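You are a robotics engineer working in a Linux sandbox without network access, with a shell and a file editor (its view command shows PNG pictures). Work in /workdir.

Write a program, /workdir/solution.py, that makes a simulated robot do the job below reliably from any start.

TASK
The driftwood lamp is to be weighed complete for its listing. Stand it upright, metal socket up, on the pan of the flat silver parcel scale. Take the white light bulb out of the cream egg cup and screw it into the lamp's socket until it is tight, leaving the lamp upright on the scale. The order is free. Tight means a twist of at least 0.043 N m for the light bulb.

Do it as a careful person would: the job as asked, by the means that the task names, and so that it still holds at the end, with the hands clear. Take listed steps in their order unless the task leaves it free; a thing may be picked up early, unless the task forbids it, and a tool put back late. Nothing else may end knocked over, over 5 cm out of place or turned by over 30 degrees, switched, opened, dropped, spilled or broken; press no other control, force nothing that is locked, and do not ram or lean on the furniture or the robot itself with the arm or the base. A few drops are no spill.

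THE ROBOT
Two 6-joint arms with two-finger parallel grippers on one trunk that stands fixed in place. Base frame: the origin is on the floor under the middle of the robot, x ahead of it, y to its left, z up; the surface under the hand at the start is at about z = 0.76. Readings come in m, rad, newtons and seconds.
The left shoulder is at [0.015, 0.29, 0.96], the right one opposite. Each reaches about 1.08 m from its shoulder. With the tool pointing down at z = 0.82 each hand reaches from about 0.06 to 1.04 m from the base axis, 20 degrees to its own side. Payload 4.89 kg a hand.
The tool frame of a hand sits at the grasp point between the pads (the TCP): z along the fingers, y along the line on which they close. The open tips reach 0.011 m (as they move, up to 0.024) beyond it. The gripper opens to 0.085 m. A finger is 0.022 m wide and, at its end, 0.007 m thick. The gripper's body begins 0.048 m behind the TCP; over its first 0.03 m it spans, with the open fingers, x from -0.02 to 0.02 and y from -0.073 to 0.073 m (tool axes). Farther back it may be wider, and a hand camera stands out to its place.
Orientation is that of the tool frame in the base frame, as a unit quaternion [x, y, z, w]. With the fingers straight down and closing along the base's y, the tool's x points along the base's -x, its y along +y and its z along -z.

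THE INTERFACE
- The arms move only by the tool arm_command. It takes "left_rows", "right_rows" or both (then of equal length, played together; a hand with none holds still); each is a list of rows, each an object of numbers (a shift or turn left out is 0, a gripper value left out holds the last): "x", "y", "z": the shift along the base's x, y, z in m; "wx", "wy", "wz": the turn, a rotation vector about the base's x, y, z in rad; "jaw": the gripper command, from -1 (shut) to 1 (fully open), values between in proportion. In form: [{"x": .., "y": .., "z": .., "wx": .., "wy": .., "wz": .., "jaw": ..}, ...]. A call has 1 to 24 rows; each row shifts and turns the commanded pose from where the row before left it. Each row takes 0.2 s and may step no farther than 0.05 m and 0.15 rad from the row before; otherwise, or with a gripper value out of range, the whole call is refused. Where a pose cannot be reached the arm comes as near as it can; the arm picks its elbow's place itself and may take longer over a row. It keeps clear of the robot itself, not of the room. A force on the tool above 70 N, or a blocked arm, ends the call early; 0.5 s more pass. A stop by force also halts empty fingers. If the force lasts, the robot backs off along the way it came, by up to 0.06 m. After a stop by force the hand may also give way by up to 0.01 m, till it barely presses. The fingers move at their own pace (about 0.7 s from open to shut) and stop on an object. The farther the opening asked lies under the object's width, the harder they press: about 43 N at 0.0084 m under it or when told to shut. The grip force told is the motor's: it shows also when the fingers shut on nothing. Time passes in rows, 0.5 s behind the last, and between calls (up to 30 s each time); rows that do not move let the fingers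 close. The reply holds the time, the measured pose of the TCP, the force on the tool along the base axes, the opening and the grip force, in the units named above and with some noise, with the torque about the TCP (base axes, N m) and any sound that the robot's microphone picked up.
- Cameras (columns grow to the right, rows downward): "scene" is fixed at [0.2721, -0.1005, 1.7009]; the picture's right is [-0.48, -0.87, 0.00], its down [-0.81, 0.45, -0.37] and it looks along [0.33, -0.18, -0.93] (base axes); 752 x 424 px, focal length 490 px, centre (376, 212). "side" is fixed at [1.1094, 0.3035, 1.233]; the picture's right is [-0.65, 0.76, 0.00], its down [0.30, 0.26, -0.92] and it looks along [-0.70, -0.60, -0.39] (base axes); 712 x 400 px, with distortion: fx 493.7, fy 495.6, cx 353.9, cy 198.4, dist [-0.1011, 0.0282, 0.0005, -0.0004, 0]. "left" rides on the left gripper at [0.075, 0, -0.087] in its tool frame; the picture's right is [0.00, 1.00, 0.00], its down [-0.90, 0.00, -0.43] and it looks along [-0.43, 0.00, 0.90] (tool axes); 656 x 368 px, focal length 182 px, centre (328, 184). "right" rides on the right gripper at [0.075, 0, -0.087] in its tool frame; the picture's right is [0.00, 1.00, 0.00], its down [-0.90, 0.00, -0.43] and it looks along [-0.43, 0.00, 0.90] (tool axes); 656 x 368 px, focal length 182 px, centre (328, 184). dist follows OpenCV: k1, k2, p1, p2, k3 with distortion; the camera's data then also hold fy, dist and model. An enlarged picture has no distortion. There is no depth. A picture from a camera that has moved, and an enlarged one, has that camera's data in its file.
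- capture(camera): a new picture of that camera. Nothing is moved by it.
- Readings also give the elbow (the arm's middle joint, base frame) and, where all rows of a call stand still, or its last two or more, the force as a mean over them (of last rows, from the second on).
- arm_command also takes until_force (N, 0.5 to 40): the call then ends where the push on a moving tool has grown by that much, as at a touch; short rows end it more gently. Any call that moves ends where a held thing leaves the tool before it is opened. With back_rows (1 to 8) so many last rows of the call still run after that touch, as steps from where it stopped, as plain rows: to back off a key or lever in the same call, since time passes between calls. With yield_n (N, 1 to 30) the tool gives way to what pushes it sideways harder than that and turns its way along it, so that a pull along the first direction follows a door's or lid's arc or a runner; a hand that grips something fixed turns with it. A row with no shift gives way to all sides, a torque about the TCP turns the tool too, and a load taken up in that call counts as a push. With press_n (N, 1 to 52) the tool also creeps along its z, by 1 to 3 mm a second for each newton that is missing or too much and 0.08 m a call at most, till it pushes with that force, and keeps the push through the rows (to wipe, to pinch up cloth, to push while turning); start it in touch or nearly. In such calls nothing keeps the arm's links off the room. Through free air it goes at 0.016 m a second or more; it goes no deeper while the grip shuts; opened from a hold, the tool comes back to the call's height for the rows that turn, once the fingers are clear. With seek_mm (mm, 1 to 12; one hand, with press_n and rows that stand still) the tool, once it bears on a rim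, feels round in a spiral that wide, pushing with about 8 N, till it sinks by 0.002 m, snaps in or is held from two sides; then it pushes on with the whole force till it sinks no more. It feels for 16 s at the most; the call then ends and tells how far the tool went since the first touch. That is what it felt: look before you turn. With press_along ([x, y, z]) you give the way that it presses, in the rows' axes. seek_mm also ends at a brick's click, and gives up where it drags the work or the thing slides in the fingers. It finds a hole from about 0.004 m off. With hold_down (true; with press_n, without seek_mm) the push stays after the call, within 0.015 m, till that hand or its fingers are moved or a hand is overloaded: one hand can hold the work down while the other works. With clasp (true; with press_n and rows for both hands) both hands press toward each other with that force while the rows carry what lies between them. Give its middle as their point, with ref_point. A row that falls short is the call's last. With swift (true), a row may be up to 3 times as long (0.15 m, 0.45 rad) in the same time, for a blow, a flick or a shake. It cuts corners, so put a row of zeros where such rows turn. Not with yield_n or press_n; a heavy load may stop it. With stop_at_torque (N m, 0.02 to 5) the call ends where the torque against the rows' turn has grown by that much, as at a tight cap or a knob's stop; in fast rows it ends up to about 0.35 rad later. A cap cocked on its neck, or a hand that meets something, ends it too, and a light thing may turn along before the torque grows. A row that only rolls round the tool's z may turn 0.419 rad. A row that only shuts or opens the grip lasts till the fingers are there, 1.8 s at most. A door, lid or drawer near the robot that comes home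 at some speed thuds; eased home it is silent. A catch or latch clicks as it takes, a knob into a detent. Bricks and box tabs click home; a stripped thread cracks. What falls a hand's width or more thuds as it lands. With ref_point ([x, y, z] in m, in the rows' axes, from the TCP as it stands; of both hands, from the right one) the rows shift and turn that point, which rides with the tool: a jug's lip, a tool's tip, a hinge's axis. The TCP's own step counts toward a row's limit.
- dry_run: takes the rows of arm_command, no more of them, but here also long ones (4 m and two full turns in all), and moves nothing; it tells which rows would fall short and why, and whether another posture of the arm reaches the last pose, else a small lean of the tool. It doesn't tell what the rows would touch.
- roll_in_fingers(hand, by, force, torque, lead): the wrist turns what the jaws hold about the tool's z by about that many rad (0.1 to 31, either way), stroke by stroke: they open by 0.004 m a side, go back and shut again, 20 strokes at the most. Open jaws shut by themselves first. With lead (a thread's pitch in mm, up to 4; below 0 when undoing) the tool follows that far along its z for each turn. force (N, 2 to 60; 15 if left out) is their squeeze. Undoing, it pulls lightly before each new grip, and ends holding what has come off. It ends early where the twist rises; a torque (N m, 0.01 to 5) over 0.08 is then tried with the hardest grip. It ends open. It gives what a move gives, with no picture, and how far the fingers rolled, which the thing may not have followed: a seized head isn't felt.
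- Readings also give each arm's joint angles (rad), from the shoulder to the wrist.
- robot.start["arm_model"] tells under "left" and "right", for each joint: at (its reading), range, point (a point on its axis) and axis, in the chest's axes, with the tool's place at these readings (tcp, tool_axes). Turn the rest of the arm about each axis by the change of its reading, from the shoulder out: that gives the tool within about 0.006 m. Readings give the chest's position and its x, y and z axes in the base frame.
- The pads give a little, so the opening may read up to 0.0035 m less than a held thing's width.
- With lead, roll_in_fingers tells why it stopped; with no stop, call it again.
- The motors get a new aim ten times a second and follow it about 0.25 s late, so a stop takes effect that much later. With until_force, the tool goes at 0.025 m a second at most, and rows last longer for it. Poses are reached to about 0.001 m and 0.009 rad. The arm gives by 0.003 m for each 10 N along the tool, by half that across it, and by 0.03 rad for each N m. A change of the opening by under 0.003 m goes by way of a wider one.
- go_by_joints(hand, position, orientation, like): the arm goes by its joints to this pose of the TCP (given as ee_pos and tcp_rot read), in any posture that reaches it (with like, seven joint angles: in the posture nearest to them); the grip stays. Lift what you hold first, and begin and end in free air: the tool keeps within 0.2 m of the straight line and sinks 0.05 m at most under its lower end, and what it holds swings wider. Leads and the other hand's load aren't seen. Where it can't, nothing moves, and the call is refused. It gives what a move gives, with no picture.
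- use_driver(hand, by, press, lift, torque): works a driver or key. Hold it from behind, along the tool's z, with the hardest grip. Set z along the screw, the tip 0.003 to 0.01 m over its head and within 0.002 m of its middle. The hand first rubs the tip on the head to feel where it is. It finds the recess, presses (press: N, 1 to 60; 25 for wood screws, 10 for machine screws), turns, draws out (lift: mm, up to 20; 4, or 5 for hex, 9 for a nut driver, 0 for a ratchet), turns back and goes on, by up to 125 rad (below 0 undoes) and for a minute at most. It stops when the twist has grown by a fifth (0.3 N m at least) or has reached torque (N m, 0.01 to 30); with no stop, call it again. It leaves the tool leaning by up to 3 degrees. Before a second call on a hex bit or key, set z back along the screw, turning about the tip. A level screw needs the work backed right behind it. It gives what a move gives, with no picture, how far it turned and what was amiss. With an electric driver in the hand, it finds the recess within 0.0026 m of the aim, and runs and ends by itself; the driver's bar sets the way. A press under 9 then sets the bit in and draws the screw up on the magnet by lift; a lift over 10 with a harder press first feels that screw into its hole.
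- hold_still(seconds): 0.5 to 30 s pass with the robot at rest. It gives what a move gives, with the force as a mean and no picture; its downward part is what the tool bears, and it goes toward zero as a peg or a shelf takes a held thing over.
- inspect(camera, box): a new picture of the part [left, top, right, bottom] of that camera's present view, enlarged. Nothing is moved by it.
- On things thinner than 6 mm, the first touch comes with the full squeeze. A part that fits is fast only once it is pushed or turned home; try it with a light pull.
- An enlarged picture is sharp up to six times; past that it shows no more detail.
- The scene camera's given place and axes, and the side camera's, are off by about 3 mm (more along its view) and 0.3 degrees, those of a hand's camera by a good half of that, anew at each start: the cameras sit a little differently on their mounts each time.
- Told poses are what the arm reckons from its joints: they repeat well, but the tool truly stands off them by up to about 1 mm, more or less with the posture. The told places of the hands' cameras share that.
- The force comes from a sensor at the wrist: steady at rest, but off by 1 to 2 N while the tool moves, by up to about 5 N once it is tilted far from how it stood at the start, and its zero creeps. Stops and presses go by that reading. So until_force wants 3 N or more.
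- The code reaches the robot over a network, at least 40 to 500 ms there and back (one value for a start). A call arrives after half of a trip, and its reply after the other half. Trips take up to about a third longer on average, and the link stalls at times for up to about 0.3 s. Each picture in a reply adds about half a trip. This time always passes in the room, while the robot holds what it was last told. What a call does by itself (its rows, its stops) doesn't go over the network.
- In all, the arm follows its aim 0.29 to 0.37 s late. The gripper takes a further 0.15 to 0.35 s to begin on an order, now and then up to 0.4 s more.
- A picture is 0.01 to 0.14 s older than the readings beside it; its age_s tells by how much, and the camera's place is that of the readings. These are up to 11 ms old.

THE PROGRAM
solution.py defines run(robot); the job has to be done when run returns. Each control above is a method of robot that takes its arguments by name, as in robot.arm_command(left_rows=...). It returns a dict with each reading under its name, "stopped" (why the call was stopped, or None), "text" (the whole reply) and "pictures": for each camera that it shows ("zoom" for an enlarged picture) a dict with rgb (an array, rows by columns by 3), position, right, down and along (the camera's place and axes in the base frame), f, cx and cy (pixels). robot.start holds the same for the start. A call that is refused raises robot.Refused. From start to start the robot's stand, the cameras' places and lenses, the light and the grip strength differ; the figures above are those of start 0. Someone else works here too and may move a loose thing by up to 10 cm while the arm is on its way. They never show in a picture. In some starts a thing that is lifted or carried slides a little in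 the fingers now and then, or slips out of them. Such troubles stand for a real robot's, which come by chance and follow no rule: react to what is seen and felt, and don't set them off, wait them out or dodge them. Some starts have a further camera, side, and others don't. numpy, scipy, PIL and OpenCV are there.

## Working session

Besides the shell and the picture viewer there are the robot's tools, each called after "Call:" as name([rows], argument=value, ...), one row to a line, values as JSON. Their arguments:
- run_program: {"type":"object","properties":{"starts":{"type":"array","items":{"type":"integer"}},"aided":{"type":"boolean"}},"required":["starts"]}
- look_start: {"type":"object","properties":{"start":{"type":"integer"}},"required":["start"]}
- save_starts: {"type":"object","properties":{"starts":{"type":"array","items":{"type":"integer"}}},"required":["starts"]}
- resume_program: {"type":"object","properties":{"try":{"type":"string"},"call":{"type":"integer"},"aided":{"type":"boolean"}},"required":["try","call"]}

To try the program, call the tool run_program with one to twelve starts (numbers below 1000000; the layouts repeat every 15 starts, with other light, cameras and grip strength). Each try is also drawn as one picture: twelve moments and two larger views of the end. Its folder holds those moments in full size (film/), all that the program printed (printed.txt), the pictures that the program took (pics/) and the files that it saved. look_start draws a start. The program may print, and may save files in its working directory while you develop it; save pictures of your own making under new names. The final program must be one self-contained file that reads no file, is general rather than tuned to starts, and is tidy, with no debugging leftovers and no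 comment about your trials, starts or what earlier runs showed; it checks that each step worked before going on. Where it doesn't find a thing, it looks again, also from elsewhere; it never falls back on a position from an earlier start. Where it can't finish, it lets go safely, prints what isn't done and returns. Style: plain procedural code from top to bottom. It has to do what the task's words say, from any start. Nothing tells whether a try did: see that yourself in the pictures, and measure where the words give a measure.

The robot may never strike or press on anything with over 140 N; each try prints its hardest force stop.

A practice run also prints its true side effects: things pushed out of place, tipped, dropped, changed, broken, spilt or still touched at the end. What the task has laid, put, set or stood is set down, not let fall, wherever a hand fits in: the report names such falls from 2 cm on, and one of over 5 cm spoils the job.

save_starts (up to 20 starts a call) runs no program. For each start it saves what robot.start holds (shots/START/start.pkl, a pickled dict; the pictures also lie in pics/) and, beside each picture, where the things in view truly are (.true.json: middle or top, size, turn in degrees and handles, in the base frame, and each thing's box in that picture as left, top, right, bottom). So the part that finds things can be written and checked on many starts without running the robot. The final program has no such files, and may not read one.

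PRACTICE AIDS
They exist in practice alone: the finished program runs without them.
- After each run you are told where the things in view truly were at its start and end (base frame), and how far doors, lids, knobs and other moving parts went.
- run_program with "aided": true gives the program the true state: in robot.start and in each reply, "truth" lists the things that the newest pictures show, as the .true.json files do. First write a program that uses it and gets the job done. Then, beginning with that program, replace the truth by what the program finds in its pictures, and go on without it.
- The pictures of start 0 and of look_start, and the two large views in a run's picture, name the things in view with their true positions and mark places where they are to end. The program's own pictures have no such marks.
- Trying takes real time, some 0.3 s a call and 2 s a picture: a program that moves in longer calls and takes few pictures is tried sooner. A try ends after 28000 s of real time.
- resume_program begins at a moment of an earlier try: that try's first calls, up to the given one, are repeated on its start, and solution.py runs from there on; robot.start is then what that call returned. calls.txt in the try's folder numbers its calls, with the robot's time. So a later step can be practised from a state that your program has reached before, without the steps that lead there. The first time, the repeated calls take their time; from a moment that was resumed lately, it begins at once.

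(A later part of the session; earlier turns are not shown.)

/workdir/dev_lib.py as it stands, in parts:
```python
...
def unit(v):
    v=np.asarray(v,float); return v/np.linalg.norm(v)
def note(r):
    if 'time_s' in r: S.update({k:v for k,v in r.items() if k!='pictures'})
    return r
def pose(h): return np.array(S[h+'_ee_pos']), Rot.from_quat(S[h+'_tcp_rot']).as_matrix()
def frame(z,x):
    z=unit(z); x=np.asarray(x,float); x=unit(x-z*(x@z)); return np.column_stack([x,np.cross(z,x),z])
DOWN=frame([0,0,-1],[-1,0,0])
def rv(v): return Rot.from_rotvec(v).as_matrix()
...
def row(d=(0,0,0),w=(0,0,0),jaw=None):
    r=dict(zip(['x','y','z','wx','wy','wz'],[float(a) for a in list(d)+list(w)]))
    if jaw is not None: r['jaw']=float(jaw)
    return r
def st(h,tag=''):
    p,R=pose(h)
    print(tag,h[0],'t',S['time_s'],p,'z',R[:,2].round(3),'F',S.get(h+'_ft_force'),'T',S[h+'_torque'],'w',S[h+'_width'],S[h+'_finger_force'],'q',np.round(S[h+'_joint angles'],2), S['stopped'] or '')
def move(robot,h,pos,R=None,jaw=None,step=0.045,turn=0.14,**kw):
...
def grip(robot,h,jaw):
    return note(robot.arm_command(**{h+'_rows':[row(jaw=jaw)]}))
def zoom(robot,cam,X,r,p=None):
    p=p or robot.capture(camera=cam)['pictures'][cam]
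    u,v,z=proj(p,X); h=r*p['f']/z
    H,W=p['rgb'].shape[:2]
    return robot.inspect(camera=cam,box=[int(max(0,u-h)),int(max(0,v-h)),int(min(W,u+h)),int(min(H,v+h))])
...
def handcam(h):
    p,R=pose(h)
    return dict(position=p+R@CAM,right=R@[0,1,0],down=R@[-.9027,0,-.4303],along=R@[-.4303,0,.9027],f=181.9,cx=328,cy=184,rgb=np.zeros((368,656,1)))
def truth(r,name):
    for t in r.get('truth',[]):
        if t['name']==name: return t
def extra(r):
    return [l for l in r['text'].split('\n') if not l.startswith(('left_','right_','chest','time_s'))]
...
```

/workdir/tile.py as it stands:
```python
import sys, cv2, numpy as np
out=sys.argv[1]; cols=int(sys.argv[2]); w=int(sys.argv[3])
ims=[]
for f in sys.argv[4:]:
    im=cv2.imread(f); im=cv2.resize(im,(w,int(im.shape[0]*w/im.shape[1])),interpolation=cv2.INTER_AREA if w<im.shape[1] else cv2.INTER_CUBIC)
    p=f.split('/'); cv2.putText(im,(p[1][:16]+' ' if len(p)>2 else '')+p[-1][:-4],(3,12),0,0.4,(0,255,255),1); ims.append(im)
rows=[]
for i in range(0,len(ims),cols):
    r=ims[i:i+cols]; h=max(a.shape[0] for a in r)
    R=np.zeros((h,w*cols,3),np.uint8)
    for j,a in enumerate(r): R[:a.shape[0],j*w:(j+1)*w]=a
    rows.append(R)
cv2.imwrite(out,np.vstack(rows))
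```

View /workdir/my/a.png

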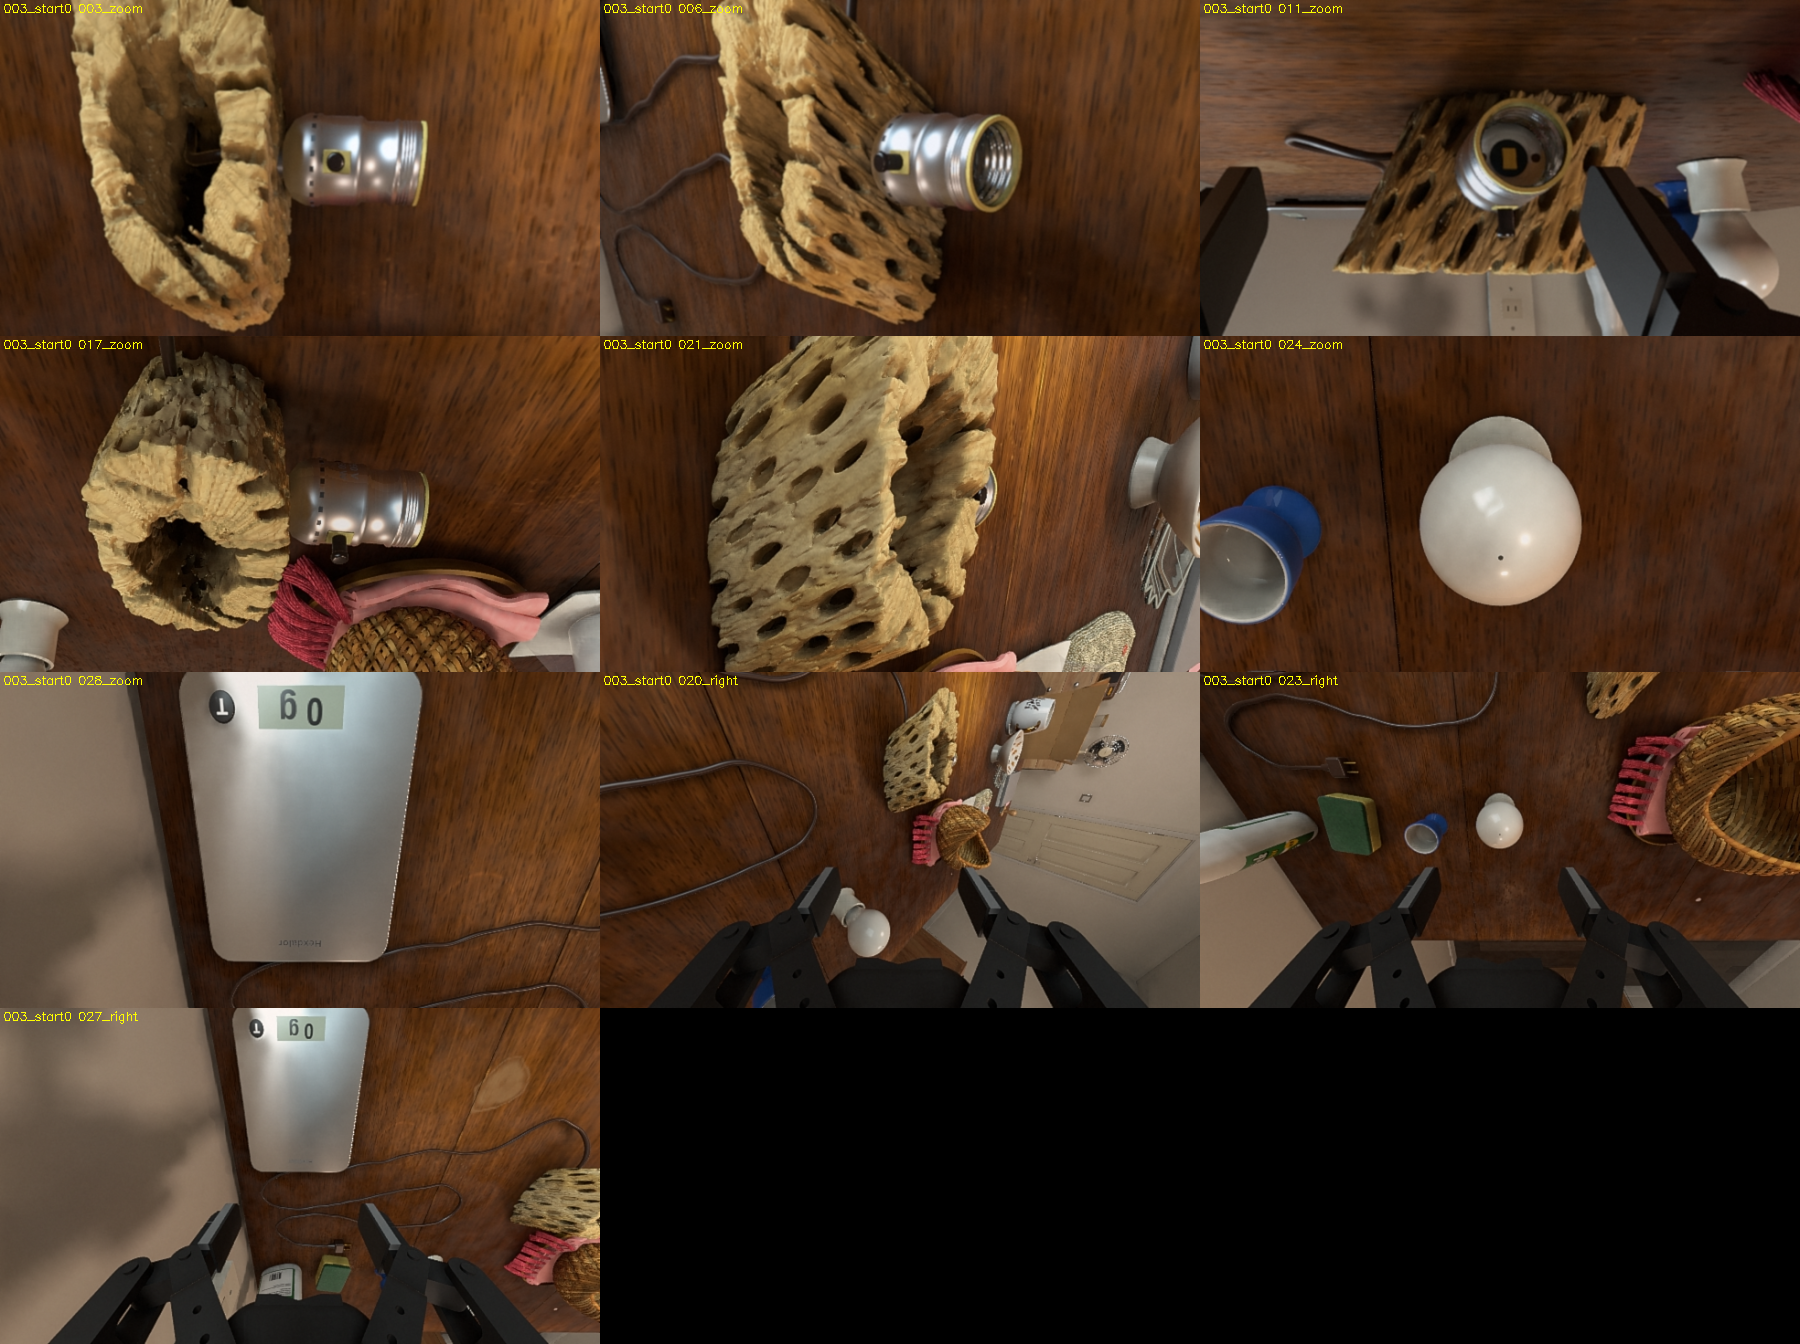

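```bash
cd /workdir; cat >> dev_lib.py <<'E'
def path(robot,h,poses,jaw=None,**kw):
    p,R=pose(h); rows=[]
    for q,Q in poses:
        rows.append(row(q-p,Rot.from_matrix(Q@R.T).as_rotvec(),jaw)); p,R=q,Q
    for i in range(0,len(rows),24):
        r=note(robot.arm_command(**{h+'_rows':rows[i:i+24]},**kw))
        if r['stopped']: print('STOPPED',r['stopped']); break
    return r
def tr(robot,names,cam='scene'):
    r=robot.capture(camera=cam)
    for n in names:
        t=truth(r,n)
        if t: print('   T',{k:v for k,v in t.items() if k not in('box','size','handles','shut_open')})
    return r
def still(robot,h,s=1,tag=''):
    r=note(robot.hold_still(seconds=s)); print(tag,'mean',r[h+'_mean force'],r[h+'_torque'],extra(r)); return r
E
cat > e2.py <<'E'
def run(robot):
    note(robot.start); h='right'
    move(robot,'left',[.42,.40,1.08],DOWN)
    M=np.array([.6328,.0705,.803]); a=unit([.035,1,0]); up=np.array([0,0,1.])
    al=np.radians(40)
    R=frame(-up*np.cos(al)-a*np.sin(al),a)
    G=M-a*0.018
    move(robot,h,[.55,-.1,1.0],frame(-up,a)); st(h)
    move(robot,h,G-R[:,2]*.07,R,jaw=0.5); st(h); zoom(robot,h,G,.06,handcam(h))
    move(robot,h,G,R,step=.015); st(h); still(robot,h)
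    r=grip(robot,h,-1); st(h,'grip'); print(extra(r)); still(robot,h); tr(robot,['driftwood lamp','lamp switch'],h)
    move(robot,h,G+up*.012,R,step=.004); st(h,'lift'); still(robot,h); tr(robot,['driftwood lamp','lamp switch'],h)
    k=np.cross(a,up); C=M-a*.085; ps=[]
    for ph in np.linspace(0,np.pi/2,21)[1:]:
        Q=rv(k*ph); m=C+Q@(M-C); m[2]=.76+.012+.129*np.sin(ph)+.043*np.cos(ph)
        ps.append((m+Q@(G-M),Q@R))
    path(robot,h,ps); st(h,'turned'); still(robot,h); tr(robot,['driftwood lamp','lamp switch','centre contact'],h)
    p,_=pose(h); r=move(robot,h,p-up*.025,step=.002,until_force=4); st(h,'down'); print(extra(r)); still(robot,h); tr(robot,['driftwood lamp','lamp switch'],h)
    grip(robot,h,.5); tr(robot,['driftwood lamp','lamp switch','centre contact'],h)
    p,R=pose(h); move(robot,h,p+up*.06); 
    R2=frame(-up,R[:,0]); move(robot,h,p+up*.08,R2); st(h)
    r=tr(robot,['driftwood lamp','lamp switch','centre contact'],h); zoom(robot,h,p,.06,handcam(h)); zoom(robot,'side',p-up*.04,.1)
    move(robot,h,p,R2,step=.015); grip(robot,h,-1); st(h,'grip2'); still(robot,h)
    move(robot,h,p+up*.04,step=.01); still(robot,h); tr(robot,['driftwood lamp'],h)
    T=np.array([.503,-.5,p[2]+.04])
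    move(robot,h,T,rv(up*np.radians(150))@R2,step=.025); st(h,'over'); still(robot,h); tr(robot,['driftwood lamp','lamp plug'])
    r=move(robot,h,T-up*.035,step=.002,until_force=4); st(h,'down'); still(robot,h)
    grip(robot,h,.5); p,R=pose(h); move(robot,h,p+up*.08);tr(robot,['driftwood lamp','lamp switch','centre contact'],h); zoom(robot,h,p,.06,handcam(h)); zoom(robot,'side',p-up*.04,.1)
    move(robot,h,[.7,-.3,1.0],DOWN)
    zoom(robot,'scene',p-up*.08,.15)
E
cat dev_lib.py e2.py > solution.py
```

```text
(no output)
```

Call:
run_program(starts=[0], aided=true)

```text
start 0: the program ran to its end; ended at 66 s after 46 calls; force stops 0; side effects: none; picture: runs/004_start0/film.png
truly, at the start (base frame, m): driftwood lamp middle [0.639, 0.006, 0.803], turned 178.0 degrees; parcel scale pan top [0.503, -0.5, 0.778], turned -90.0 degrees; lamp switch middle [0.631, 0.036, 0.806], slid to 0.0 (shut 0.0, open 0.007); lamp cord middle [0.648, -0.345, 0.764]; parcel scale middle [0.485, -0.5, 0.769], turned -90.0 degrees; lamp plug middle [0.785, -0.41, 0.769], turned 0.0 degrees; towel tassel middle [0.751, 0.047, 0.782]; towel tassel middle [0.763, 0.042, 0.778]; spray cleaner trigger middle [0.903, -0.584, 0.985], turned to -0.0 degrees (shut 0.0, open 20.0); woven basket middle [0.819, 0.128, 0.847], turned -90.0 degrees; towel tassel middle [0.781, 0.037, 0.78]; spray cleaner middle [0.89, -0.55, 0.895], turned 110.0 degrees; towel tassel middle [0.796, 0.036, 0.782]; fringed towel middle [0.811, 0.125, 0.78], its own corners [[0.87, 0.186, 0.783], [0.872, 0.063, 0.776], [0.879, 0.064, 0.797], [0.875, 0.186, 0.793]], 26% lying open; sponge middle [0.875, -0.42, 0.776]; towel tassel middle [0.815, 0.036, 0.782]
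truly, at the end (base frame, m): driftwood lamp middle [0.49, -0.5, 0.846], turned -32.0 degrees; parcel scale pan top [0.503, -0.5, 0.778], turned -90.0 degrees; light bulb middle [0.85, -0.17, 0.819], turned -90.0 degrees; lamp cord middle [0.648, -0.414, 0.768]; lamp plug middle [0.785, -0.41, 0.769], turned 1.0 degrees; blue egg cup middle [0.88, -0.285, 0.791], turned -90.0 degrees; china egg cup middle [0.85, -0.17, 0.781], turned -90.0 degrees; sponge middle [0.875, -0.42, 0.776]; centre contact middle [0.496, -0.507, 0.889], slid to -0.0 (shut 0.0, open 0.002); lamp switch middle [0.498, -0.503, 0.876], slid to 0.0 (shut 0.0, open 0.007); coffee mug middle [0.519, 0.546, 0.819], turned -90.0 degrees; spray cleaner middle [0.89, -0.55, 0.895], turned 110.0 degrees; spray cleaner trigger middle [0.903, -0.584, 0.985], turned to -0.0 degrees (shut 0.0, open 20.0); footed bowl middle [0.627, 0.463, 0.794], turned -90.0 degrees; china coaster middle [0.518, 0.556, 0.766], turned -90.0 degrees; parcel scale middle [0.485, -0.5, 0.769], turned -90.0 degrees
truly, parts that move: lamp switch slides from 0 (shut) to 7 (open) mm: 0 at the start, 0 to 0 on the way, 0 at the end; spray cleaner trigger turns from 0 (shut) to 20 (open) degrees: -0 at the start, -0 to -0 on the way, -0 at the end; parcel scale tare button slides from 0 (shut) to 2 (open) mm: -0 at the start, -0 to -0 on the way, -0 at the end; centre contact slides from 0 (shut) to 2 (open) mm: -0 at the start, -0 to -0 on the way, -0 at the end
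': 'lamp switch', 'centre': [0.629, -0.017, 0.854], 'moves': 'slides', 'axis': [0.02, 1.0, 0.0], 'now': 0.0}
   T {'name': 'centre contact', 'centre': [0.629, -0.014, 0.867], 'moves': 'slides', 'axis': [0.0, 0.0, -1.0], 'now': -0.0}
 r t 36.7 [ 0.6296 -0.0153  0.9527] z [-0.001  0.004 -1.   ] F [1.0, -0.6, -0.3] T [0.05, 0.12, 0.01] w 0.064 0.0 q [0.42 0.53 0.   1.38 1.91 1.57 2.02] 
   T {'name': 'driftwood lamp', 'centre': [0.638, -0.014, 0.825], 'yaw': 179.0, 'tilt': 0, 'foot_top_z': [0.76, 0.889]}
   T {'name': 'lamp switch', 'centre': [0.629, -0.017, 0.854], 'moves': 'slides', 'axis': [0.02, 1.0, 0.0], 'now': 0.0}
   T {'name': 'centre contact', 'centre': [0.629, -0.014, 0.867], 'moves': 'slides', 'axis': [0.0, 0.0, -1.0], 'now': -0.0}
grip2 r t 42.1 [ 0.6303 -0.0142  0.8726] z [-0.    -0.003 -1.   ] F [-0.1, 0.5, 0.2] T [-0.07, -0.02, 0.03] w 0.0355 42.1 q [0.43 0.62 0.   1.47 2.08 1.57 2.02] 
 mean [-0.16, 0.38, 0.03] [-0.04, -0.03, 0.02] []
 mean [0.1, -0.25, -3.08] [-0.05, 0.0, 0.04] []
   T {'name': 'driftwood lamp', 'centre': [0.639, -0.015, 0.864], 'yaw': 179.0, 'tilt': 0, 'foot_top_z': [0.799, 0.929]}
over r t 52.5 [ 0.5017 -0.4999  0.9121] z [-0.004  0.003 -1.   ] F [0.2, 0.6, -2.0] T [-0.08, 0.01, 0.02] w 0.0355 42.2 q [-0.48  0.03  0.    2.17  2.2   1.57 -1.5 ] 
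 mean [-0.13, 0.37, -2.27] [-0.13, 0.0, 0.02] []
   T {'name': 'driftwood lamp', 'centre': [0.493, -0.495, 0.863], 'yaw': -28.0, 'tilt': 1, 'foot_top_z': [0.798, 0.928]}
   T {'name': 'lamp plug', 'centre': [0.785, -0.41, 0.769], 'yaw': 0.0, 'tilt': 90, 'foot_top_z': [0.76, 0.779]}
STOPPED stopped in row 10 (right hand): the force on the tool changed by as much as was asked; the commanded pose now lies on the row's line, as far along as the tool got
down r t 57.2 [ 0.5026 -0.4997  0.8967] z [-0.004 -0.    -1.   ] F [0.0, -0.4, 0.4] T [-0.06, 0.01, 0.0] w 0.0355 42.0 q [-0.48  0.06  0.    2.19  2.24  1.57 -1.5 ] stopped in row 10 (right hand): the force on the tool changed by as much as was asked; the commanded pose now lies on the row's line, as far along as the tool got
 mean [-0.29, -0.47, 0.02] [-0.03, -0.03, 0.0] []
   T {'name': 'driftwood lamp', 'centre': [0.49, -0.5, 0.846], 'yaw': -32.0, 'tilt': 4, 'foot_top_z': [0.778, 0.915]}
   T {'name': 'lamp switch', 'centre': [0.498, -0.503, 0.876], 'moves': 'slides', 'axis': [-0.53, -0.84, -0.08], 'now': 0.0}
   T {'name': 'centre contact', 'centre': [0.496, -0.507, 0.889], 'moves': 'slides', 'axis': [0.05, 0.06, -1.0], 'now': -0.0}
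```

```bash
cd /workdir; head -32 runs/004_start0/printed.txt | cut -c1-200; ls runs/004_start0/pics/*.png | xargs -n1 basename | tr '\n' ' '; python3 tile.py my/a.png 3 560 runs/004_start0/pics/*zoom*.png
```

```text
 r t 5.5 [ 0.551  -0.0999  1.    ] z [-0.002 -0.007 -1.   ] F [-0.3, 0.0, -0.2] T [0.01, -0.03, 0.02] w 0.0851 0.0 q [0.35 0.24 0.   1.67 1.91 1.58 1.96] 
 r t 8.4 [0.6336 0.0962 0.8563] z [-0.02  -0.638 -0.77 ] F [-1.5, -0.1, -0.7] T [-0.04, -0.19, 0.11] w 0.0643 0.1 q [0.71 1.2  0.   0.42 1.12 2.06 2.44] 
 r t 10.6 [0.6321 0.0529 0.8035] z [-0.021 -0.639 -0.769] F [-1.7, 0.0, -0.1] T [0.03, -0.2, 0.13] w 0.0643 0.0 q [0.67 1.1  0.   0.77 1.38 2.08 2.41] 
 mean [-1.23, -0.27, -0.33] [-0.01, -0.16, 0.07] []
grip r t 14.7 [0.6324 0.0534 0.8031] z [-0.023 -0.641 -0.768] F [-2.0, 0.0, 0.1] T [0.03, -0.07, 0.08] w 0.0352 43.0 q [0.67 1.1  0.   0.76 1.37 2.08 2.41] 
["right joints allow a turn about the tool's z of: [0.524, -5.411]"]
 mean [-1.58, -0.03, -0.15] [0.02, -0.14, 0.1] []
   T {'name': 'driftwood lamp', 'centre': [0.64, 0.007, 0.803], 'yaw': 178.0, 'tilt': 90, 'foot_top_z': [0.76, 0.846]}
   T {'name': 'lamp switch', 'centre': [0.632, 0.037, 0.807], 'moves': 'slides', 'axis': [0.0, 0.0, -1.0], 'now': 0.0}
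lift r t 18.1 [0.6316 0.0526 0.8145] z [-0.025 -0.639 -0.769] F [-1.6, -0.3, -3.0] T [0.2, -0.19, 0.1] w 0.0352 43.0 q [0.67 1.09 0.   0.76 1.35 2.08 2.4 ] 
 mean [-1.55, -0.24, -2.93] [0.15, -0.19, 0.1] []
   T {'name': 'driftwood lamp', 'centre': [0.639, 0.007, 0.813], 'yaw': 178.0, 'tilt': 89, 'foot_top_z': [0.768, 0.858]}
   T {'name': 'lamp switch', 'centre': [0.631, 0.036, 0.818], 'moves': 'slides', 'axis': [0.0, 0.02, -1.0], 'now': 0.0}
turned r t 24.9 [ 0.6301 -0.0147  0.884 ] z [ 0.03   0.759 -0.65 ] F [3.8, 0.6, -1.8] T [-0.27, 0.42, 0.48] w 0.0352 42.9 q [0.15 0.58 0.   1.84 2.64 0.73 1.85] 
 mean [3.32, 0.44, -1.97] [-0.27, 0.38, 0.39] []
   T {'name': 'driftwood lamp', 'centre': [0.639, -0.013, 0.838], 'yaw': 178.0, 'tilt': 3, 'foot_top_z': [0.771, 0.905]}
   T {'name': 'lamp switch', 'centre': [0.63, -0.018, 0.867], 'moves': 'slides', 'axis': [0.03, 1.0, 0.05], 'now': 0.0}
   T {'name': 'centre contact', 'centre': [0.63, -0.016, 0.88], 'moves': 'slides', 'axis': [0.01, 0.05, -1.0], 'now': -0.0}
STOPPED stopped in row 9 (right hand): the force on the tool changed by as much as was asked; the commanded pose now lies on the row's line, as far along as the tool got
down r t 29.4 [ 0.6301 -0.0149  0.872 ] z [ 0.03   0.764 -0.645] F [3.8, 0.5, -2.2] T [-0.19, 0.42, 0.44] w 0.0352 42.6 q [0.15 0.61 0.   1.84 2.67 0.72 1.85] stopped in row 9 (right hand): the force 
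["right joints allow a turn about the tool's z of: [1.222, -4.887]", "stopped in row 9 (right hand): the force on the tool changed by as much as was asked; the commanded pose now lies on the row's lin
 mean [3.55, 0.87, -1.82] [-0.27, 0.39, 0.41] []
   T {'name': 'driftwood lamp', 'centre': [0.639, -0.014, 0.827], 'yaw': 178.0, 'tilt': 2, 'foot_top_z': [0.76, 0.893]}
   T {'name': 'lamp switch', 'centre': [0.63, -0.018, 0.856], 'moves': 'slides', 'axis': [0.03, 1.0, 0.03], 'now': -0.0}
   T {'name': 'driftwood lamp', 'centre': [0.638, -0.014, 0.825], 'yaw': 179.0, 'tilt': 0, 'foot_top_z': [0.76, 0.889]}
   T {'name': 'lamp switch', 'centre': [0.629, -0.017, 0.854], 'moves': 'slides', 'axis': [0.02, 1.0, 0.0], 'now': 0.0}
   T {'name': 'centre contact', 'centre': [0.629, -0.014, 0.867], 'moves': 'slides', 'axis': [0.0, 0.0, -1.0], 'now': -0.0}
 r t 36.7 [ 0.6296 -0.0153  0.9527] z [-0.001  0.004 -1.   ] F [1.0, -0.6, -0.3] T [0.05, 0.12, 0.01] w 0.064 0.0 q [0.42 0.53 0.   1.38 1.91 1.57 2.02] 
   T {'name': 'driftwood lamp', 'centre': [0.638, -0.014, 0.825], 'yaw': 179.0, 'tilt': 0, 'foot_top_z': [0.76, 0.889]}
   T {'name': 'lamp switch', 'centre': [0.629, -0.017, 0.854], 'moves': 'slides', 'axis': [0.02, 1.0, 0.0], 'now': 0.0}
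   T {'name': 'centre contact', 'centre': [0.629, -0.014, 0.867], 'moves': 'slides', 'axis': [0.0, 0.0, -1.0], 'now': -0.0}
grip2 r t 42.1 [ 0.6303 -0.0142  0.8726] z [-0.    -0.003 -1.   ] F [-0.1, 0.5, 0.2] T [-0.07, -0.02, 0.03] w 0.0355 42.1 q [0.43 0.62 0.   1.47 2.08 1.57 2.02] 
000_left.png 000_right.png 000_scene.png 000_side.png 005_zoom.png 012_right.png 015_right.png 019_right.png 023_right.png 025_right.png 029_right.png 030_zoom.png 031_side.png 032_zoom.png 040_right.png 044_scene.png 050_right.png 051_zoom.png 052_side.png 053_zoom.png 055_scene.png 056_zoom.png 
```

View /workdir/my/a.png

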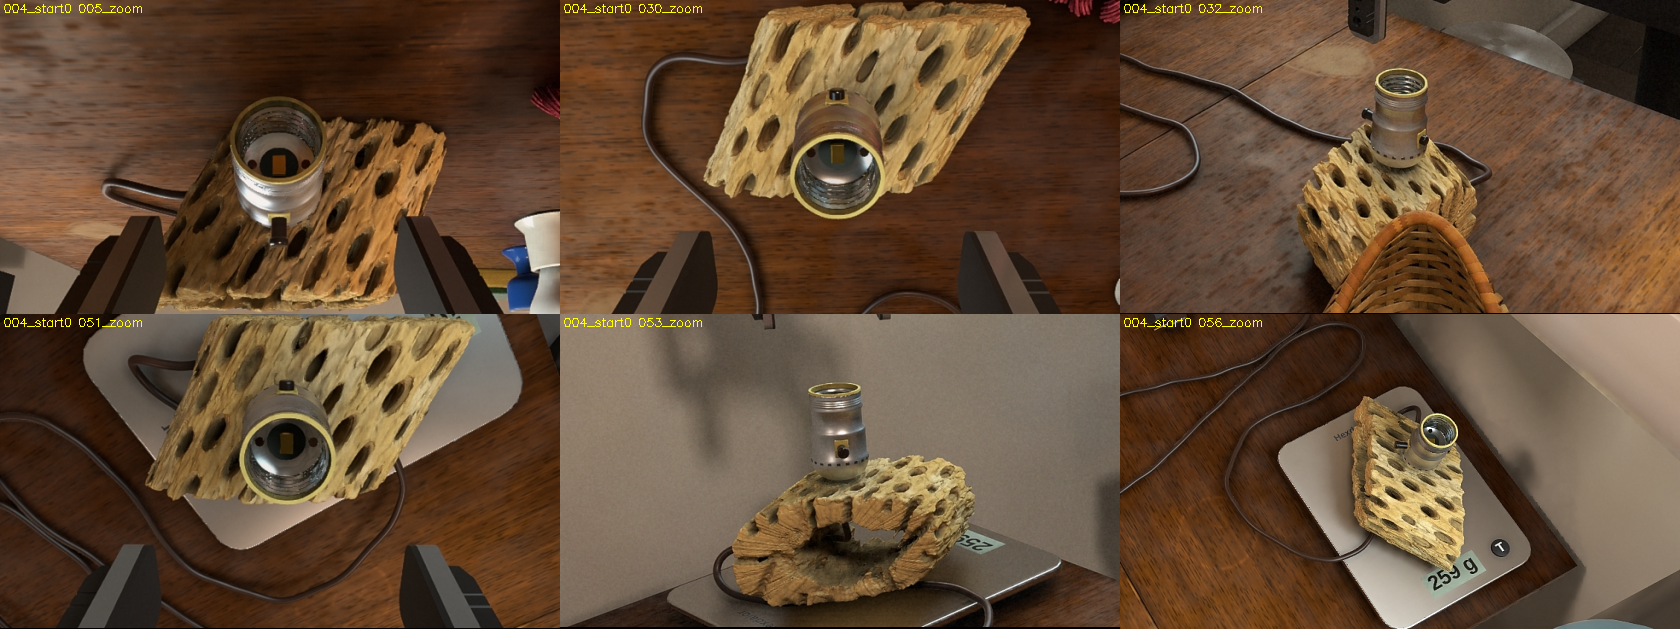

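```bash
cd /workdir; grep -n "" runs/004_start0/calls.txt | sed -n 20,28p; cat > e3.py <<'E'
def run(robot):
    note(robot.hold_still(seconds=.5)); h='right'; up=np.array([0,0,1.])
    p=np.array([.6295,-.014,.872]); R2=frame(-up,[-.02,-1,0])
    move(robot,h,p+up*.08,DOWN); move(robot,h,p+up*.08,R2)
    move(robot,h,p,R2,step=.015); grip(robot,h,-1); st(h,'grip2')
    move(robot,h,p+up*.04,step=.01)
    R3=rv(up*np.radians(-110))@R2
    move(robot,h,[.58,-.25,p[2]+.04],R3,step=.025)
    T=np.array([.506,-.492,p[2]+.04])
    move(robot,h,T,R3,step=.025); st(h,'over'); tr(robot,['driftwood lamp','lamp plug'])
    r=move(robot,h,T-up*.035,step=.002,until_force=4)
    grip(robot,h,1); p,R=pose(h); move(robot,h,p+up*.08,DOWN);r=tr(robot,['driftwood lamp','lamp switch','centre contact'],h)
    cc=np.array(truth(r,'centre contact')['centre'])
    B=np.array([.85,-.17,.843])
    move(robot,h,B+up*.1,DOWN)
    zoom(robot,'scene',p-up*.08,.2)
    move(robot,h,B,DOWN,step=.02); move(robot,h,B,DOWN)
    r=grip(robot,h,.056/.0425-1); st(h,'bulb')
    move(robot,h,B+up*.07,step=.01); still(robot,h); tr(robot,['light bulb'],h); zoom(robot,h,B+up*.04,.05,handcam(h))
    move(robot,h,[B[0],B[1],1.0]); move(robot,h,[cc[0],cc[1],1.0],DOWN); move(robot,h,[cc[0],cc[1],.99],DOWN); st(h)
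    tr(robot,['light bulb'],h); zoom(robot,h,cc+up*.03,.05,handcam(h)); zoom(robot,'side',cc+up*.03,.08); still(robot,h)
    r=move(robot,h,[cc[0],cc[1],.955],DOWN,step=.002,until_force=3); st(h,'touch'); still(robot,h)
    tr(robot,['light bulb','driftwood lamp','centre contact'],h); zoom(robot,'side',cc+up*.03,.08)
    for i in range(4):
        r=note(robot.roll_in_fingers(hand=h,by=8,force=15,torque=.06,lead=3.6)); st(h,'roll'); print(extra(r))
        tr(robot,['light bulb','driftwood lamp','centre contact'],h); zoom(robot,'side',cc+up*.03,.08)
        if r['stopped']: break
    grip(robot,h,1); move(robot,h,pose(h)[0]+up*.1)
E
cat dev_lib.py e3.py > solution.py
```

```text
20:20 33.2 s capture
21:21 34.5 s arm_command
22:22 36.7 s arm_command
23:23 37.0 s capture
24:24 37.2 s inspect
25:25 37.6 s capture
26:26 37.9 s inspect
27:27 40.0 s arm_command
28:28 42.1 s arm_command
```

Call:
resume_program(try="004_start0", call=22, aided=true)

```text
start 0: the program ran to its end; ended at 173 s after 46 calls; force stops 0; side effects: none; picture: runs/005_start0/film.png
truly, at the start (base frame, m): driftwood lamp middle [0.639, 0.006, 0.803], turned 178.0 degrees; parcel scale pan top [0.503, -0.5, 0.778], turned -90.0 degrees; lamp switch middle [0.631, 0.036, 0.806], slid to 0.0 (shut 0.0, open 0.007); lamp cord middle [0.648, -0.345, 0.764]; parcel scale middle [0.485, -0.5, 0.769], turned -90.0 degrees; lamp plug middle [0.785, -0.41, 0.769], turned 0.0 degrees; towel tassel middle [0.751, 0.047, 0.782]; towel tassel middle [0.763, 0.042, 0.778]; spray cleaner trigger middle [0.903, -0.584, 0.985], turned to -0.0 degrees (shut 0.0, open 20.0); woven basket middle [0.819, 0.128, 0.847], turned -90.0 degrees; towel tassel middle [0.781, 0.037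, 0.78]; spray cleaner middle [0.89, -0.55, 0.895], turned 110.0 degrees; towel tassel middle [0.796, 0.036, 0.782]; fringed towel middle [0.811, 0.125, 0.78], its own corners [[0.87, 0.186, 0.783], [0.872, 0.063, 0.776], [0.879, 0.064, 0.797], [0.875, 0.186, 0.793]], 26% lying open; sponge middle [0.875, -0.42, 0.776]; towel tassel middle [0.815, 0.036, 0.782]
truly, at the end (base frame, m): driftwood lamp middle [0.502, -0.498, 0.843], turned 50.0 degrees; light bulb middle [0.508, -0.492, 0.938], turned 72.0 degrees; lamp switch middle [0.505, -0.489, 0.872], slid to 0.0 (shut 0.0, open 0.007); parcel scale middle [0.485, -0.5, 0.769], turned -90.0 degrees; parcel scale tare button middle [0.399, -0.555, 0.779], slid to -0.0 (shut 0.0, open 0.002); coffee mug middle [0.519, 0.546, 0.819], turned -90.0 degrees; lamp cord middle [0.647, -0.389, 0.766]; footed bowl middle [0.627, 0.463, 0.794], turned -90.0 degrees; china coaster middle [0.518, 0.556, 0.766], turned -90.0 degrees; spray cleaner trigger middle [0.903, -0.584, 0.985], turned to -0.0 degrees (shut 0.0, open 20.0); lamp plug middle [0.785, -0.41, 0.769], turned 0.0 degrees; smoked glass leaf dish middle [0.674, 0.578, 0.772], turned -90.0 degrees; spray cleaner middle [0.89, -0.55, 0.895], turned 110.0 degrees
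truly, parts that move: lamp switch slides from 0 (shut) to 7 (open) mm: 0 at the start, 0 to 0 on the way, 0 at the end; spray cleaner trigger turns from 0 (shut) to 20 (open) degrees: -0 at the start, -0 to -0 on the way, -0 at the end; parcel scale tare button slides from 0 (shut) to 2 (open) mm: -0 at the start, -0 to -0 on the way, -0 at the end; centre contact slides from 0 (shut) to 2 (open) mm: -0 at the start, -0 to -0 on the way, -0 at the end
 [0.508, -0.492, 0.885], 'moves': 'slides', 'axis': [0.0, 0.0, -1.0], 'now': -0.0}
bulb r t 72.4 [ 0.85   -0.1696  0.8437] z [-0.002  0.002 -1.   ] F [0.2, -0.5, -0.2] T [0.04, 0.0, -0.01] w 0.0595 9.4 q [0.14 0.95 0.   0.94 1.88 1.57 0.15] 
 mean [0.29, 0.24, -0.62] [0.0, 0.02, 0.01] []
   T {'name': 'light bulb', 'centre': [0.85, -0.171, 0.882], 'yaw': -90.0, 'tilt': 0, 'foot_top_z': [0.829, 0.935]}
 r t 82.2 [ 0.5089 -0.4913  0.9906] z [ 0.  0. -1.] F [0.5, 0.0, -0.2] T [-0.02, 0.08, 0.02] w 0.0595 10.4 q [-0.46 -0.06  0.    2.03  1.97  1.57 -0.46] 
   T {'name': 'light bulb', 'centre': [0.509, -0.492, 0.96], 'yaw': -89.0, 'tilt': 0, 'foot_top_z': [0.906, 1.013]}
 mean [0.05, 0.06, -0.73] [-0.01, 0.05, 0.01] []
STOPPED stopped in row 9 (right hand): the force on the tool changed by as much as was asked; the commanded pose now lies on the row's line, as far along as the tool got
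touch r t 87.6 [ 0.508  -0.4923  0.9775] z [ 0.  0. -1.] F [0.4, -0.6, 0.1] T [0.03, -0.02, 0.01] w 0.0595 10.3 q [-0.46 -0.05  0.    2.06  2.    1.57 -0.46] stopped in row 9 (right hand): the force on the tool changed by as much as was asked; the commanded pose now lies on the row's line, as far along as the tool got
 mean [0.46, -0.73, -0.36] [0.04, 0.01, 0.01] []
   T {'name': 'light bulb', 'centre': [0.508, -0.492, 0.947], 'yaw': -90.0, 'tilt': 0, 'foot_top_z': [0.894, 1.0]}
   T {'name': 'driftwood lamp', 'centre': [0.505, -0.501, 0.843], 'yaw': 68.0, 'tilt': 0, 'foot_top_z': [0.778, 0.908]}
roll r t 121.2 [ 0.5083 -0.4919  0.9746] z [-0.    -0.003 -1.   ] F [0.0, 0.3, -0.3] T [-0.05, -0.03, 0.01] w 0.0723 0.1 q [-0.46 -0.05  0.    2.06  2.01  1.57  1.26] 
['fingers rolled: 7.994', 'strokes: 4']
   T {'name': 'light bulb', 'centre': [0.508, -0.491, 0.942], 'yaw': 171.0, 'tilt': 0, 'foot_top_z': [0.889, 0.996]}
   T {'name': 'driftwood lamp', 'centre': [0.503, -0.499, 0.843], 'yaw': 55.0, 'tilt': 0, 'foot_top_z': [0.778, 0.907]}
roll r t 168.8 [ 0.5081 -0.4915  0.9728] z [-0.006  0.003 -1.   ] F [0.4, 0.0, -0.8] T [-0.01, 0.05, 0.03] w 0.073 0.1 q [-0.46 -0.04  0.    2.06  2.01  1.57 -0.18] the twist at the wrist rose to the torque asked for
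['fingers rolled: 7.697', 'strokes: 5', 'stopped: the twist at the wrist rose to the torque asked for']
   T {'name': 'light bulb', 'centre': [0.508, -0.492, 0.938], 'yaw': 72.0, 'tilt': 0, 'foot_top_z': [0.885, 0.991]}
   T {'name': 'driftwood lamp', 'centre': [0.502, -0.498, 0.843], 'yaw': 50.0, 'tilt': 0, 'foot_top_z': [0.778, 0.907]}
```

```bash
cd /workdir; python3 tile.py my/a.png 3 560 runs/005_start0/pics/*zoom*.png; tail -22 runs/005_start0/calls.txt | tr '\n' ';'
```

```text
47 81.2 s arm_command;48 82.2 s arm_command;49 82.4 s capture;50 82.7 s inspect;51 83.0 s capture;52 83.4 s inspect;53 85.2 s hold_still;54 87.6 s arm_command;55 89.3 s hold_still;56 89.5 s capture;57 89.8 s capture;58 90.1 s inspect;59 121.2 s roll_in_fingers;60 121.4 s capture;61 121.7 s capture;62 122.0 s inspect;63 168.8 s roll_in_fingers;64 168.9 s capture;65 169.3 s capture;66 169.6 s inspect;67 171.1 s arm_command;68 172.5 s arm_command;
```

View /workdir/my/a.png

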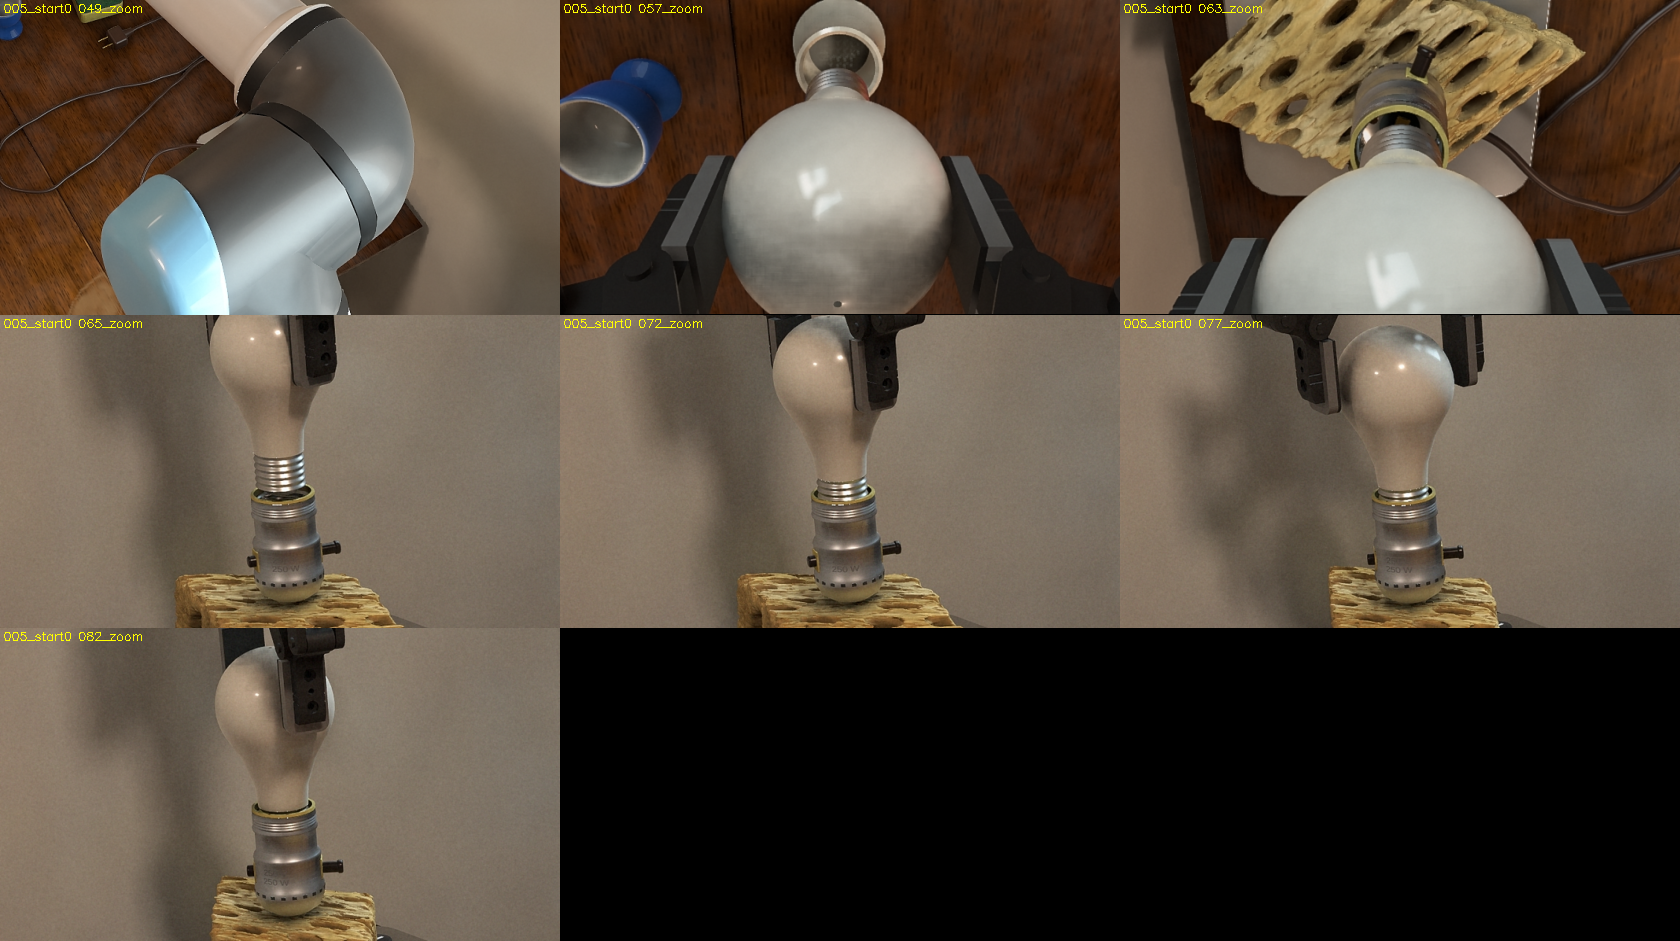

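```bash
cd /workdir; cat >> dev_lib.py <<'E'
def avg(robot,h,n=8):
    T=[];F=[]
    for i in range(n):
        r=note(robot.hold_still(seconds=.5)); T.append(r[h+'_torque']); F.append(r[h+'_mean force'])
    return np.mean(T,0).round(3),np.std(T,0).round(3),np.mean(F,0).round(1)
def brief(robot,cam):
    r=robot.capture(camera=cam); o=[]
    for n in ['light bulb','driftwood lamp','centre contact']:
        t=truth(r,n)
        if t: o.append(f"{n[:4]} {t['centre']} {t.get('yaw',t.get('now'))} {t.get('tilt','')}")
    return ' | '.join(o)
E
cat > e4.py <<'E'
def run(robot):
    note(robot.hold_still(seconds=.5)); h='right'; up=np.array([0,0,1.])
    p,R=pose(h); R=frame(-up,rv(up*1.8)@R[:,0])
    move(robot,h,[.508,-.492,.963],R); move(robot,h,[.508,-.492,.963],R)
    print('zero',*avg(robot,h,20))
    grip(robot,h,.053/.0425-1); st(h); print('grip',*avg(robot,h))
    r=note(robot.arm_command(right_rows=[row()]*5,press_n=10,hold_down=True)); st(h); print(extra(r)); print('press',*avg(robot,h))
    for i in range(14):
        r=note(robot.arm_command(right_rows=[row(w=-up*.1)]*3,press_n=10,hold_down=True))
        print(i,r[h+'_ee_pos'][2],r[h+'_joint angles'][6],r['stopped'],*avg(robot,h,6),brief(robot,h))
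    grip(robot,h,1); print('zero',*avg(robot,h,20),brief(robot,h))
    move(robot,h,pose(h)[0]+up*.1)
E
cat dev_lib.py e4.py > solution.py
```

```text
(no output)
```

Call:
resume_program(try="005_start0", call=63, aided=true)

```text
start 0: the program ran to its end; ended at 366 s after 176 calls; force stops 0; side effects: none; picture: runs/006_start0/film.png
truly, at the start (base frame, m): driftwood lamp middle [0.639, 0.006, 0.803], turned 178.0 degrees; parcel scale pan top [0.503, -0.5, 0.778], turned -90.0 degrees; lamp switch middle [0.631, 0.036, 0.806], slid to 0.0 (shut 0.0, open 0.007); lamp cord middle [0.648, -0.345, 0.764]; parcel scale middle [0.485, -0.5, 0.769], turned -90.0 degrees; lamp plug middle [0.785, -0.41, 0.769], turned 0.0 degrees; towel tassel middle [0.751, 0.047, 0.782]; towel tassel middle [0.763, 0.042, 0.778]; spray cleaner trigger middle [0.903, -0.584, 0.985], turned to -0.0 degrees (shut 0.0, open 20.0); woven basket middle [0.819, 0.128, 0.847], turned -90.0 degrees; towel tassel middle [0.781, 0.037, 0.78]; spray cleaner middle [0.89, -0.55, 0.895], turned 110.0 degrees; towel tassel middle [0.796, 0.036, 0.782]; fringed towel middle [0.811, 0.125, 0.78], its own corners [[0.87, 0.186, 0.783], [0.872, 0.063, 0.776], [0.879, 0.064, 0.797], [0.875, 0.186, 0.793]], 26% lying open; sponge middle [0.875, -0.42, 0.776]; towel tassel middle [0.815, 0.036, 0.782]
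truly, at the end (base frame, m): driftwood lamp middle [0.498, -0.492, 0.843], turned -6.0 degrees; parcel scale pan top [0.503, -0.5, 0.778], turned -90.0 degrees; light bulb middle [0.507, -0.492, 0.938], turned -170.0 degrees; lamp switch middle [0.507, -0.489, 0.872], slid to 0.0 (shut 0.0, open 0.007); parcel scale middle [0.485, -0.5, 0.769], turned -90.0 degrees; parcel scale tare button middle [0.399, -0.555, 0.779], slid to -0.0 (shut 0.0, open 0.002); coffee mug middle [0.519, 0.546, 0.819], turned -90.0 degrees; lamp cord middle [0.665, -0.4, 0.766]; footed bowl middle [0.627, 0.463, 0.794], turned -90.0 degrees; china coaster middle [0.518, 0.556, 0.766], turned -90.0 degrees; lamp plug middle [0.785, -0.41, 0.769], turned 0.0 degrees; spray cleaner trigger middle [0.903, -0.584, 0.985], turned to -0.0 degrees (shut 0.0, open 20.0); spray cleaner middle [0.89, -0.55, 0.895], turned 110.0 degrees; smoked glass leaf dish middle [0.674, 0.578, 0.772], turned -90.0 degrees; right long flap middle [0.535, 0.794, 0.931], turned to 104.0 degrees (shut 0.0, open 150.0)
truly, parts that move: lamp switch slides from 0 (shut) to 7 (open) mm: 0 at the start, 0 to 0 on the way, 0 at the end; spray cleaner trigger turns from 0 (shut) to 20 (open) degrees: -0 at the start, -0 to -0 on the way, -0 at the end; centre contact slides from 0 (shut) to 2 (open) mm: -0 at the start, -0 to -0 on the way, -0 at the end; parcel scale tare button slides from 0 (shut) to 2 (open) mm: -0 at the start, -0 to -0 on the way, -0 at the end; right long flap turns from 0 (shut) to 150 (open) degrees: 104 at the start, 104 to 104 on the way, 104 at the end
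5079 -0.492   0.9637] z [ 0.003 -0.006 -1.   ] F [0.3, 2.8, 9.3] T [-0.07, 0.14, -0.02] w 0.0595 21.4 q [-0.46 -0.04  0.    2.08  2.05  1.57 -1.96] 
["right joints allow a turn about the tool's z of: [4.887, -1.047]"]
press [-0.021  0.165 -0.01 ] [0.039 0.029 0.014] [0.5 1.8 9.3]
0 0.9634 -1.667 None [0.028 0.063 0.017] [0.034 0.025 0.009] [0.5 1.7 9.6] ligh [0.509, -0.491, 0.939] 53.0 0 | drif [0.505, -0.5, 0.843] 67.0 0
1 0.9632 -1.367 None [0.057 0.102 0.028] [0.039 0.026 0.009] [0.6 1.8 9.2] ligh [0.509, -0.492, 0.939] 36.0 0 | drif [0.505, -0.5, 0.843] 67.0 0
2 0.963 -1.068 None [0.075 0.082 0.03 ] [0.02  0.02  0.006] [0.4 1.8 9.6] ligh [0.509, -0.492, 0.939] 19.0 0 | drif [0.505, -0.5, 0.843] 67.0 0
3 0.9626 -0.764 None [0.2   0.095 0.023] [0.026 0.022 0.007] [-0.   0.3  9.5] ligh [0.509, -0.492, 0.939] 1.0 0 | drif [0.506, -0.5, 0.843] 67.0 0
4 0.9624 -0.468 None [0.263 0.007 0.018] [0.021 0.02  0.004] [0.6 1.6 9.7] ligh [0.509, -0.492, 0.939] -16.0 0 | drif [0.505, -0.5, 0.843] 67.0 0
5 0.9622 -0.171 None [0.002 0.045 0.02 ] [0.027 0.024 0.012] [0.3 1.7 9.8] ligh [0.509, -0.492, 0.938] -33.0 0 | drif [0.505, -0.501, 0.843] 67.0 0
6 0.9622 0.133 None [-0.018  0.037  0.013] [0.025 0.033 0.005] [0.2 1.7 9.1] ligh [0.509, -0.493, 0.938] -50.0 0 | drif [0.505, -0.501, 0.843] 67.0 0
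7 0.9619 0.433 None [-0.042  0.062  0.022] [0.025 0.011 0.004] [0.3 0.8 9.5] ligh [0.509, -0.493, 0.938] -67.0 0 | drif [0.506, -0.501, 0.843] 66.0 0
8 0.9618 0.73 None [-0.03   0.09   0.058] [0.021 0.031 0.02 ] [2.  0.3 9.2] ligh [0.509, -0.493, 0.938] -84.0 0 | drif [0.505, -0.501, 0.843] 66.0 0
9 0.9617 1.025 None [-0.04   0.035  0.142] [0.013 0.01  0.034] [0.8 0.  9.1] ligh [0.509, -0.493, 0.938] -101.0 0 | drif [0.505, -0.501, 0.843] 63.0 0
10 0.961 1.326 None [0.04  0.207 0.083] [0.015 0.014 0.028] [ 0.4 -1.2  9.7] ligh [0.508, -0.493, 0.938] -119.0 0 | drif [0.501, -0.5, 0.843] 46.0 0
11 0.961 1.627 None [-0.028 -0.05   0.14 ] [0.013 0.026 0.044] [ 0.8 -0.5  9.1] ligh [0.508, -0.493, 0.938] -136.0 0 | drif [0.5, -0.497, 0.843] 28.0 0
12 0.9611 1.927 None [-0.117  0.002  0.12 ] [0.031 0.023 0.024] [1.7 1.3 9.1] ligh [0.508, -0.493, 0.938] -153.0 0 | drif [0.499, -0.495, 0.843] 11.0 0
13 0.9611 2.224 None [0.083 0.143 0.138] [0.02  0.016 0.024] [-0.1 -1.   9.7] ligh [0.507, -0.492, 0.938] -170.0 0 | drif [0.498, -0.492, 0.843] -6.0 0
zero [-0.008  0.083  0.017] [0.033 0.024 0.016] [ 0.6 -0.  -0.4] ligh [0.507, -0.492, 0.938] -170.0 0 | drif [0.498, -0.492, 0.843] -6.0 0
```

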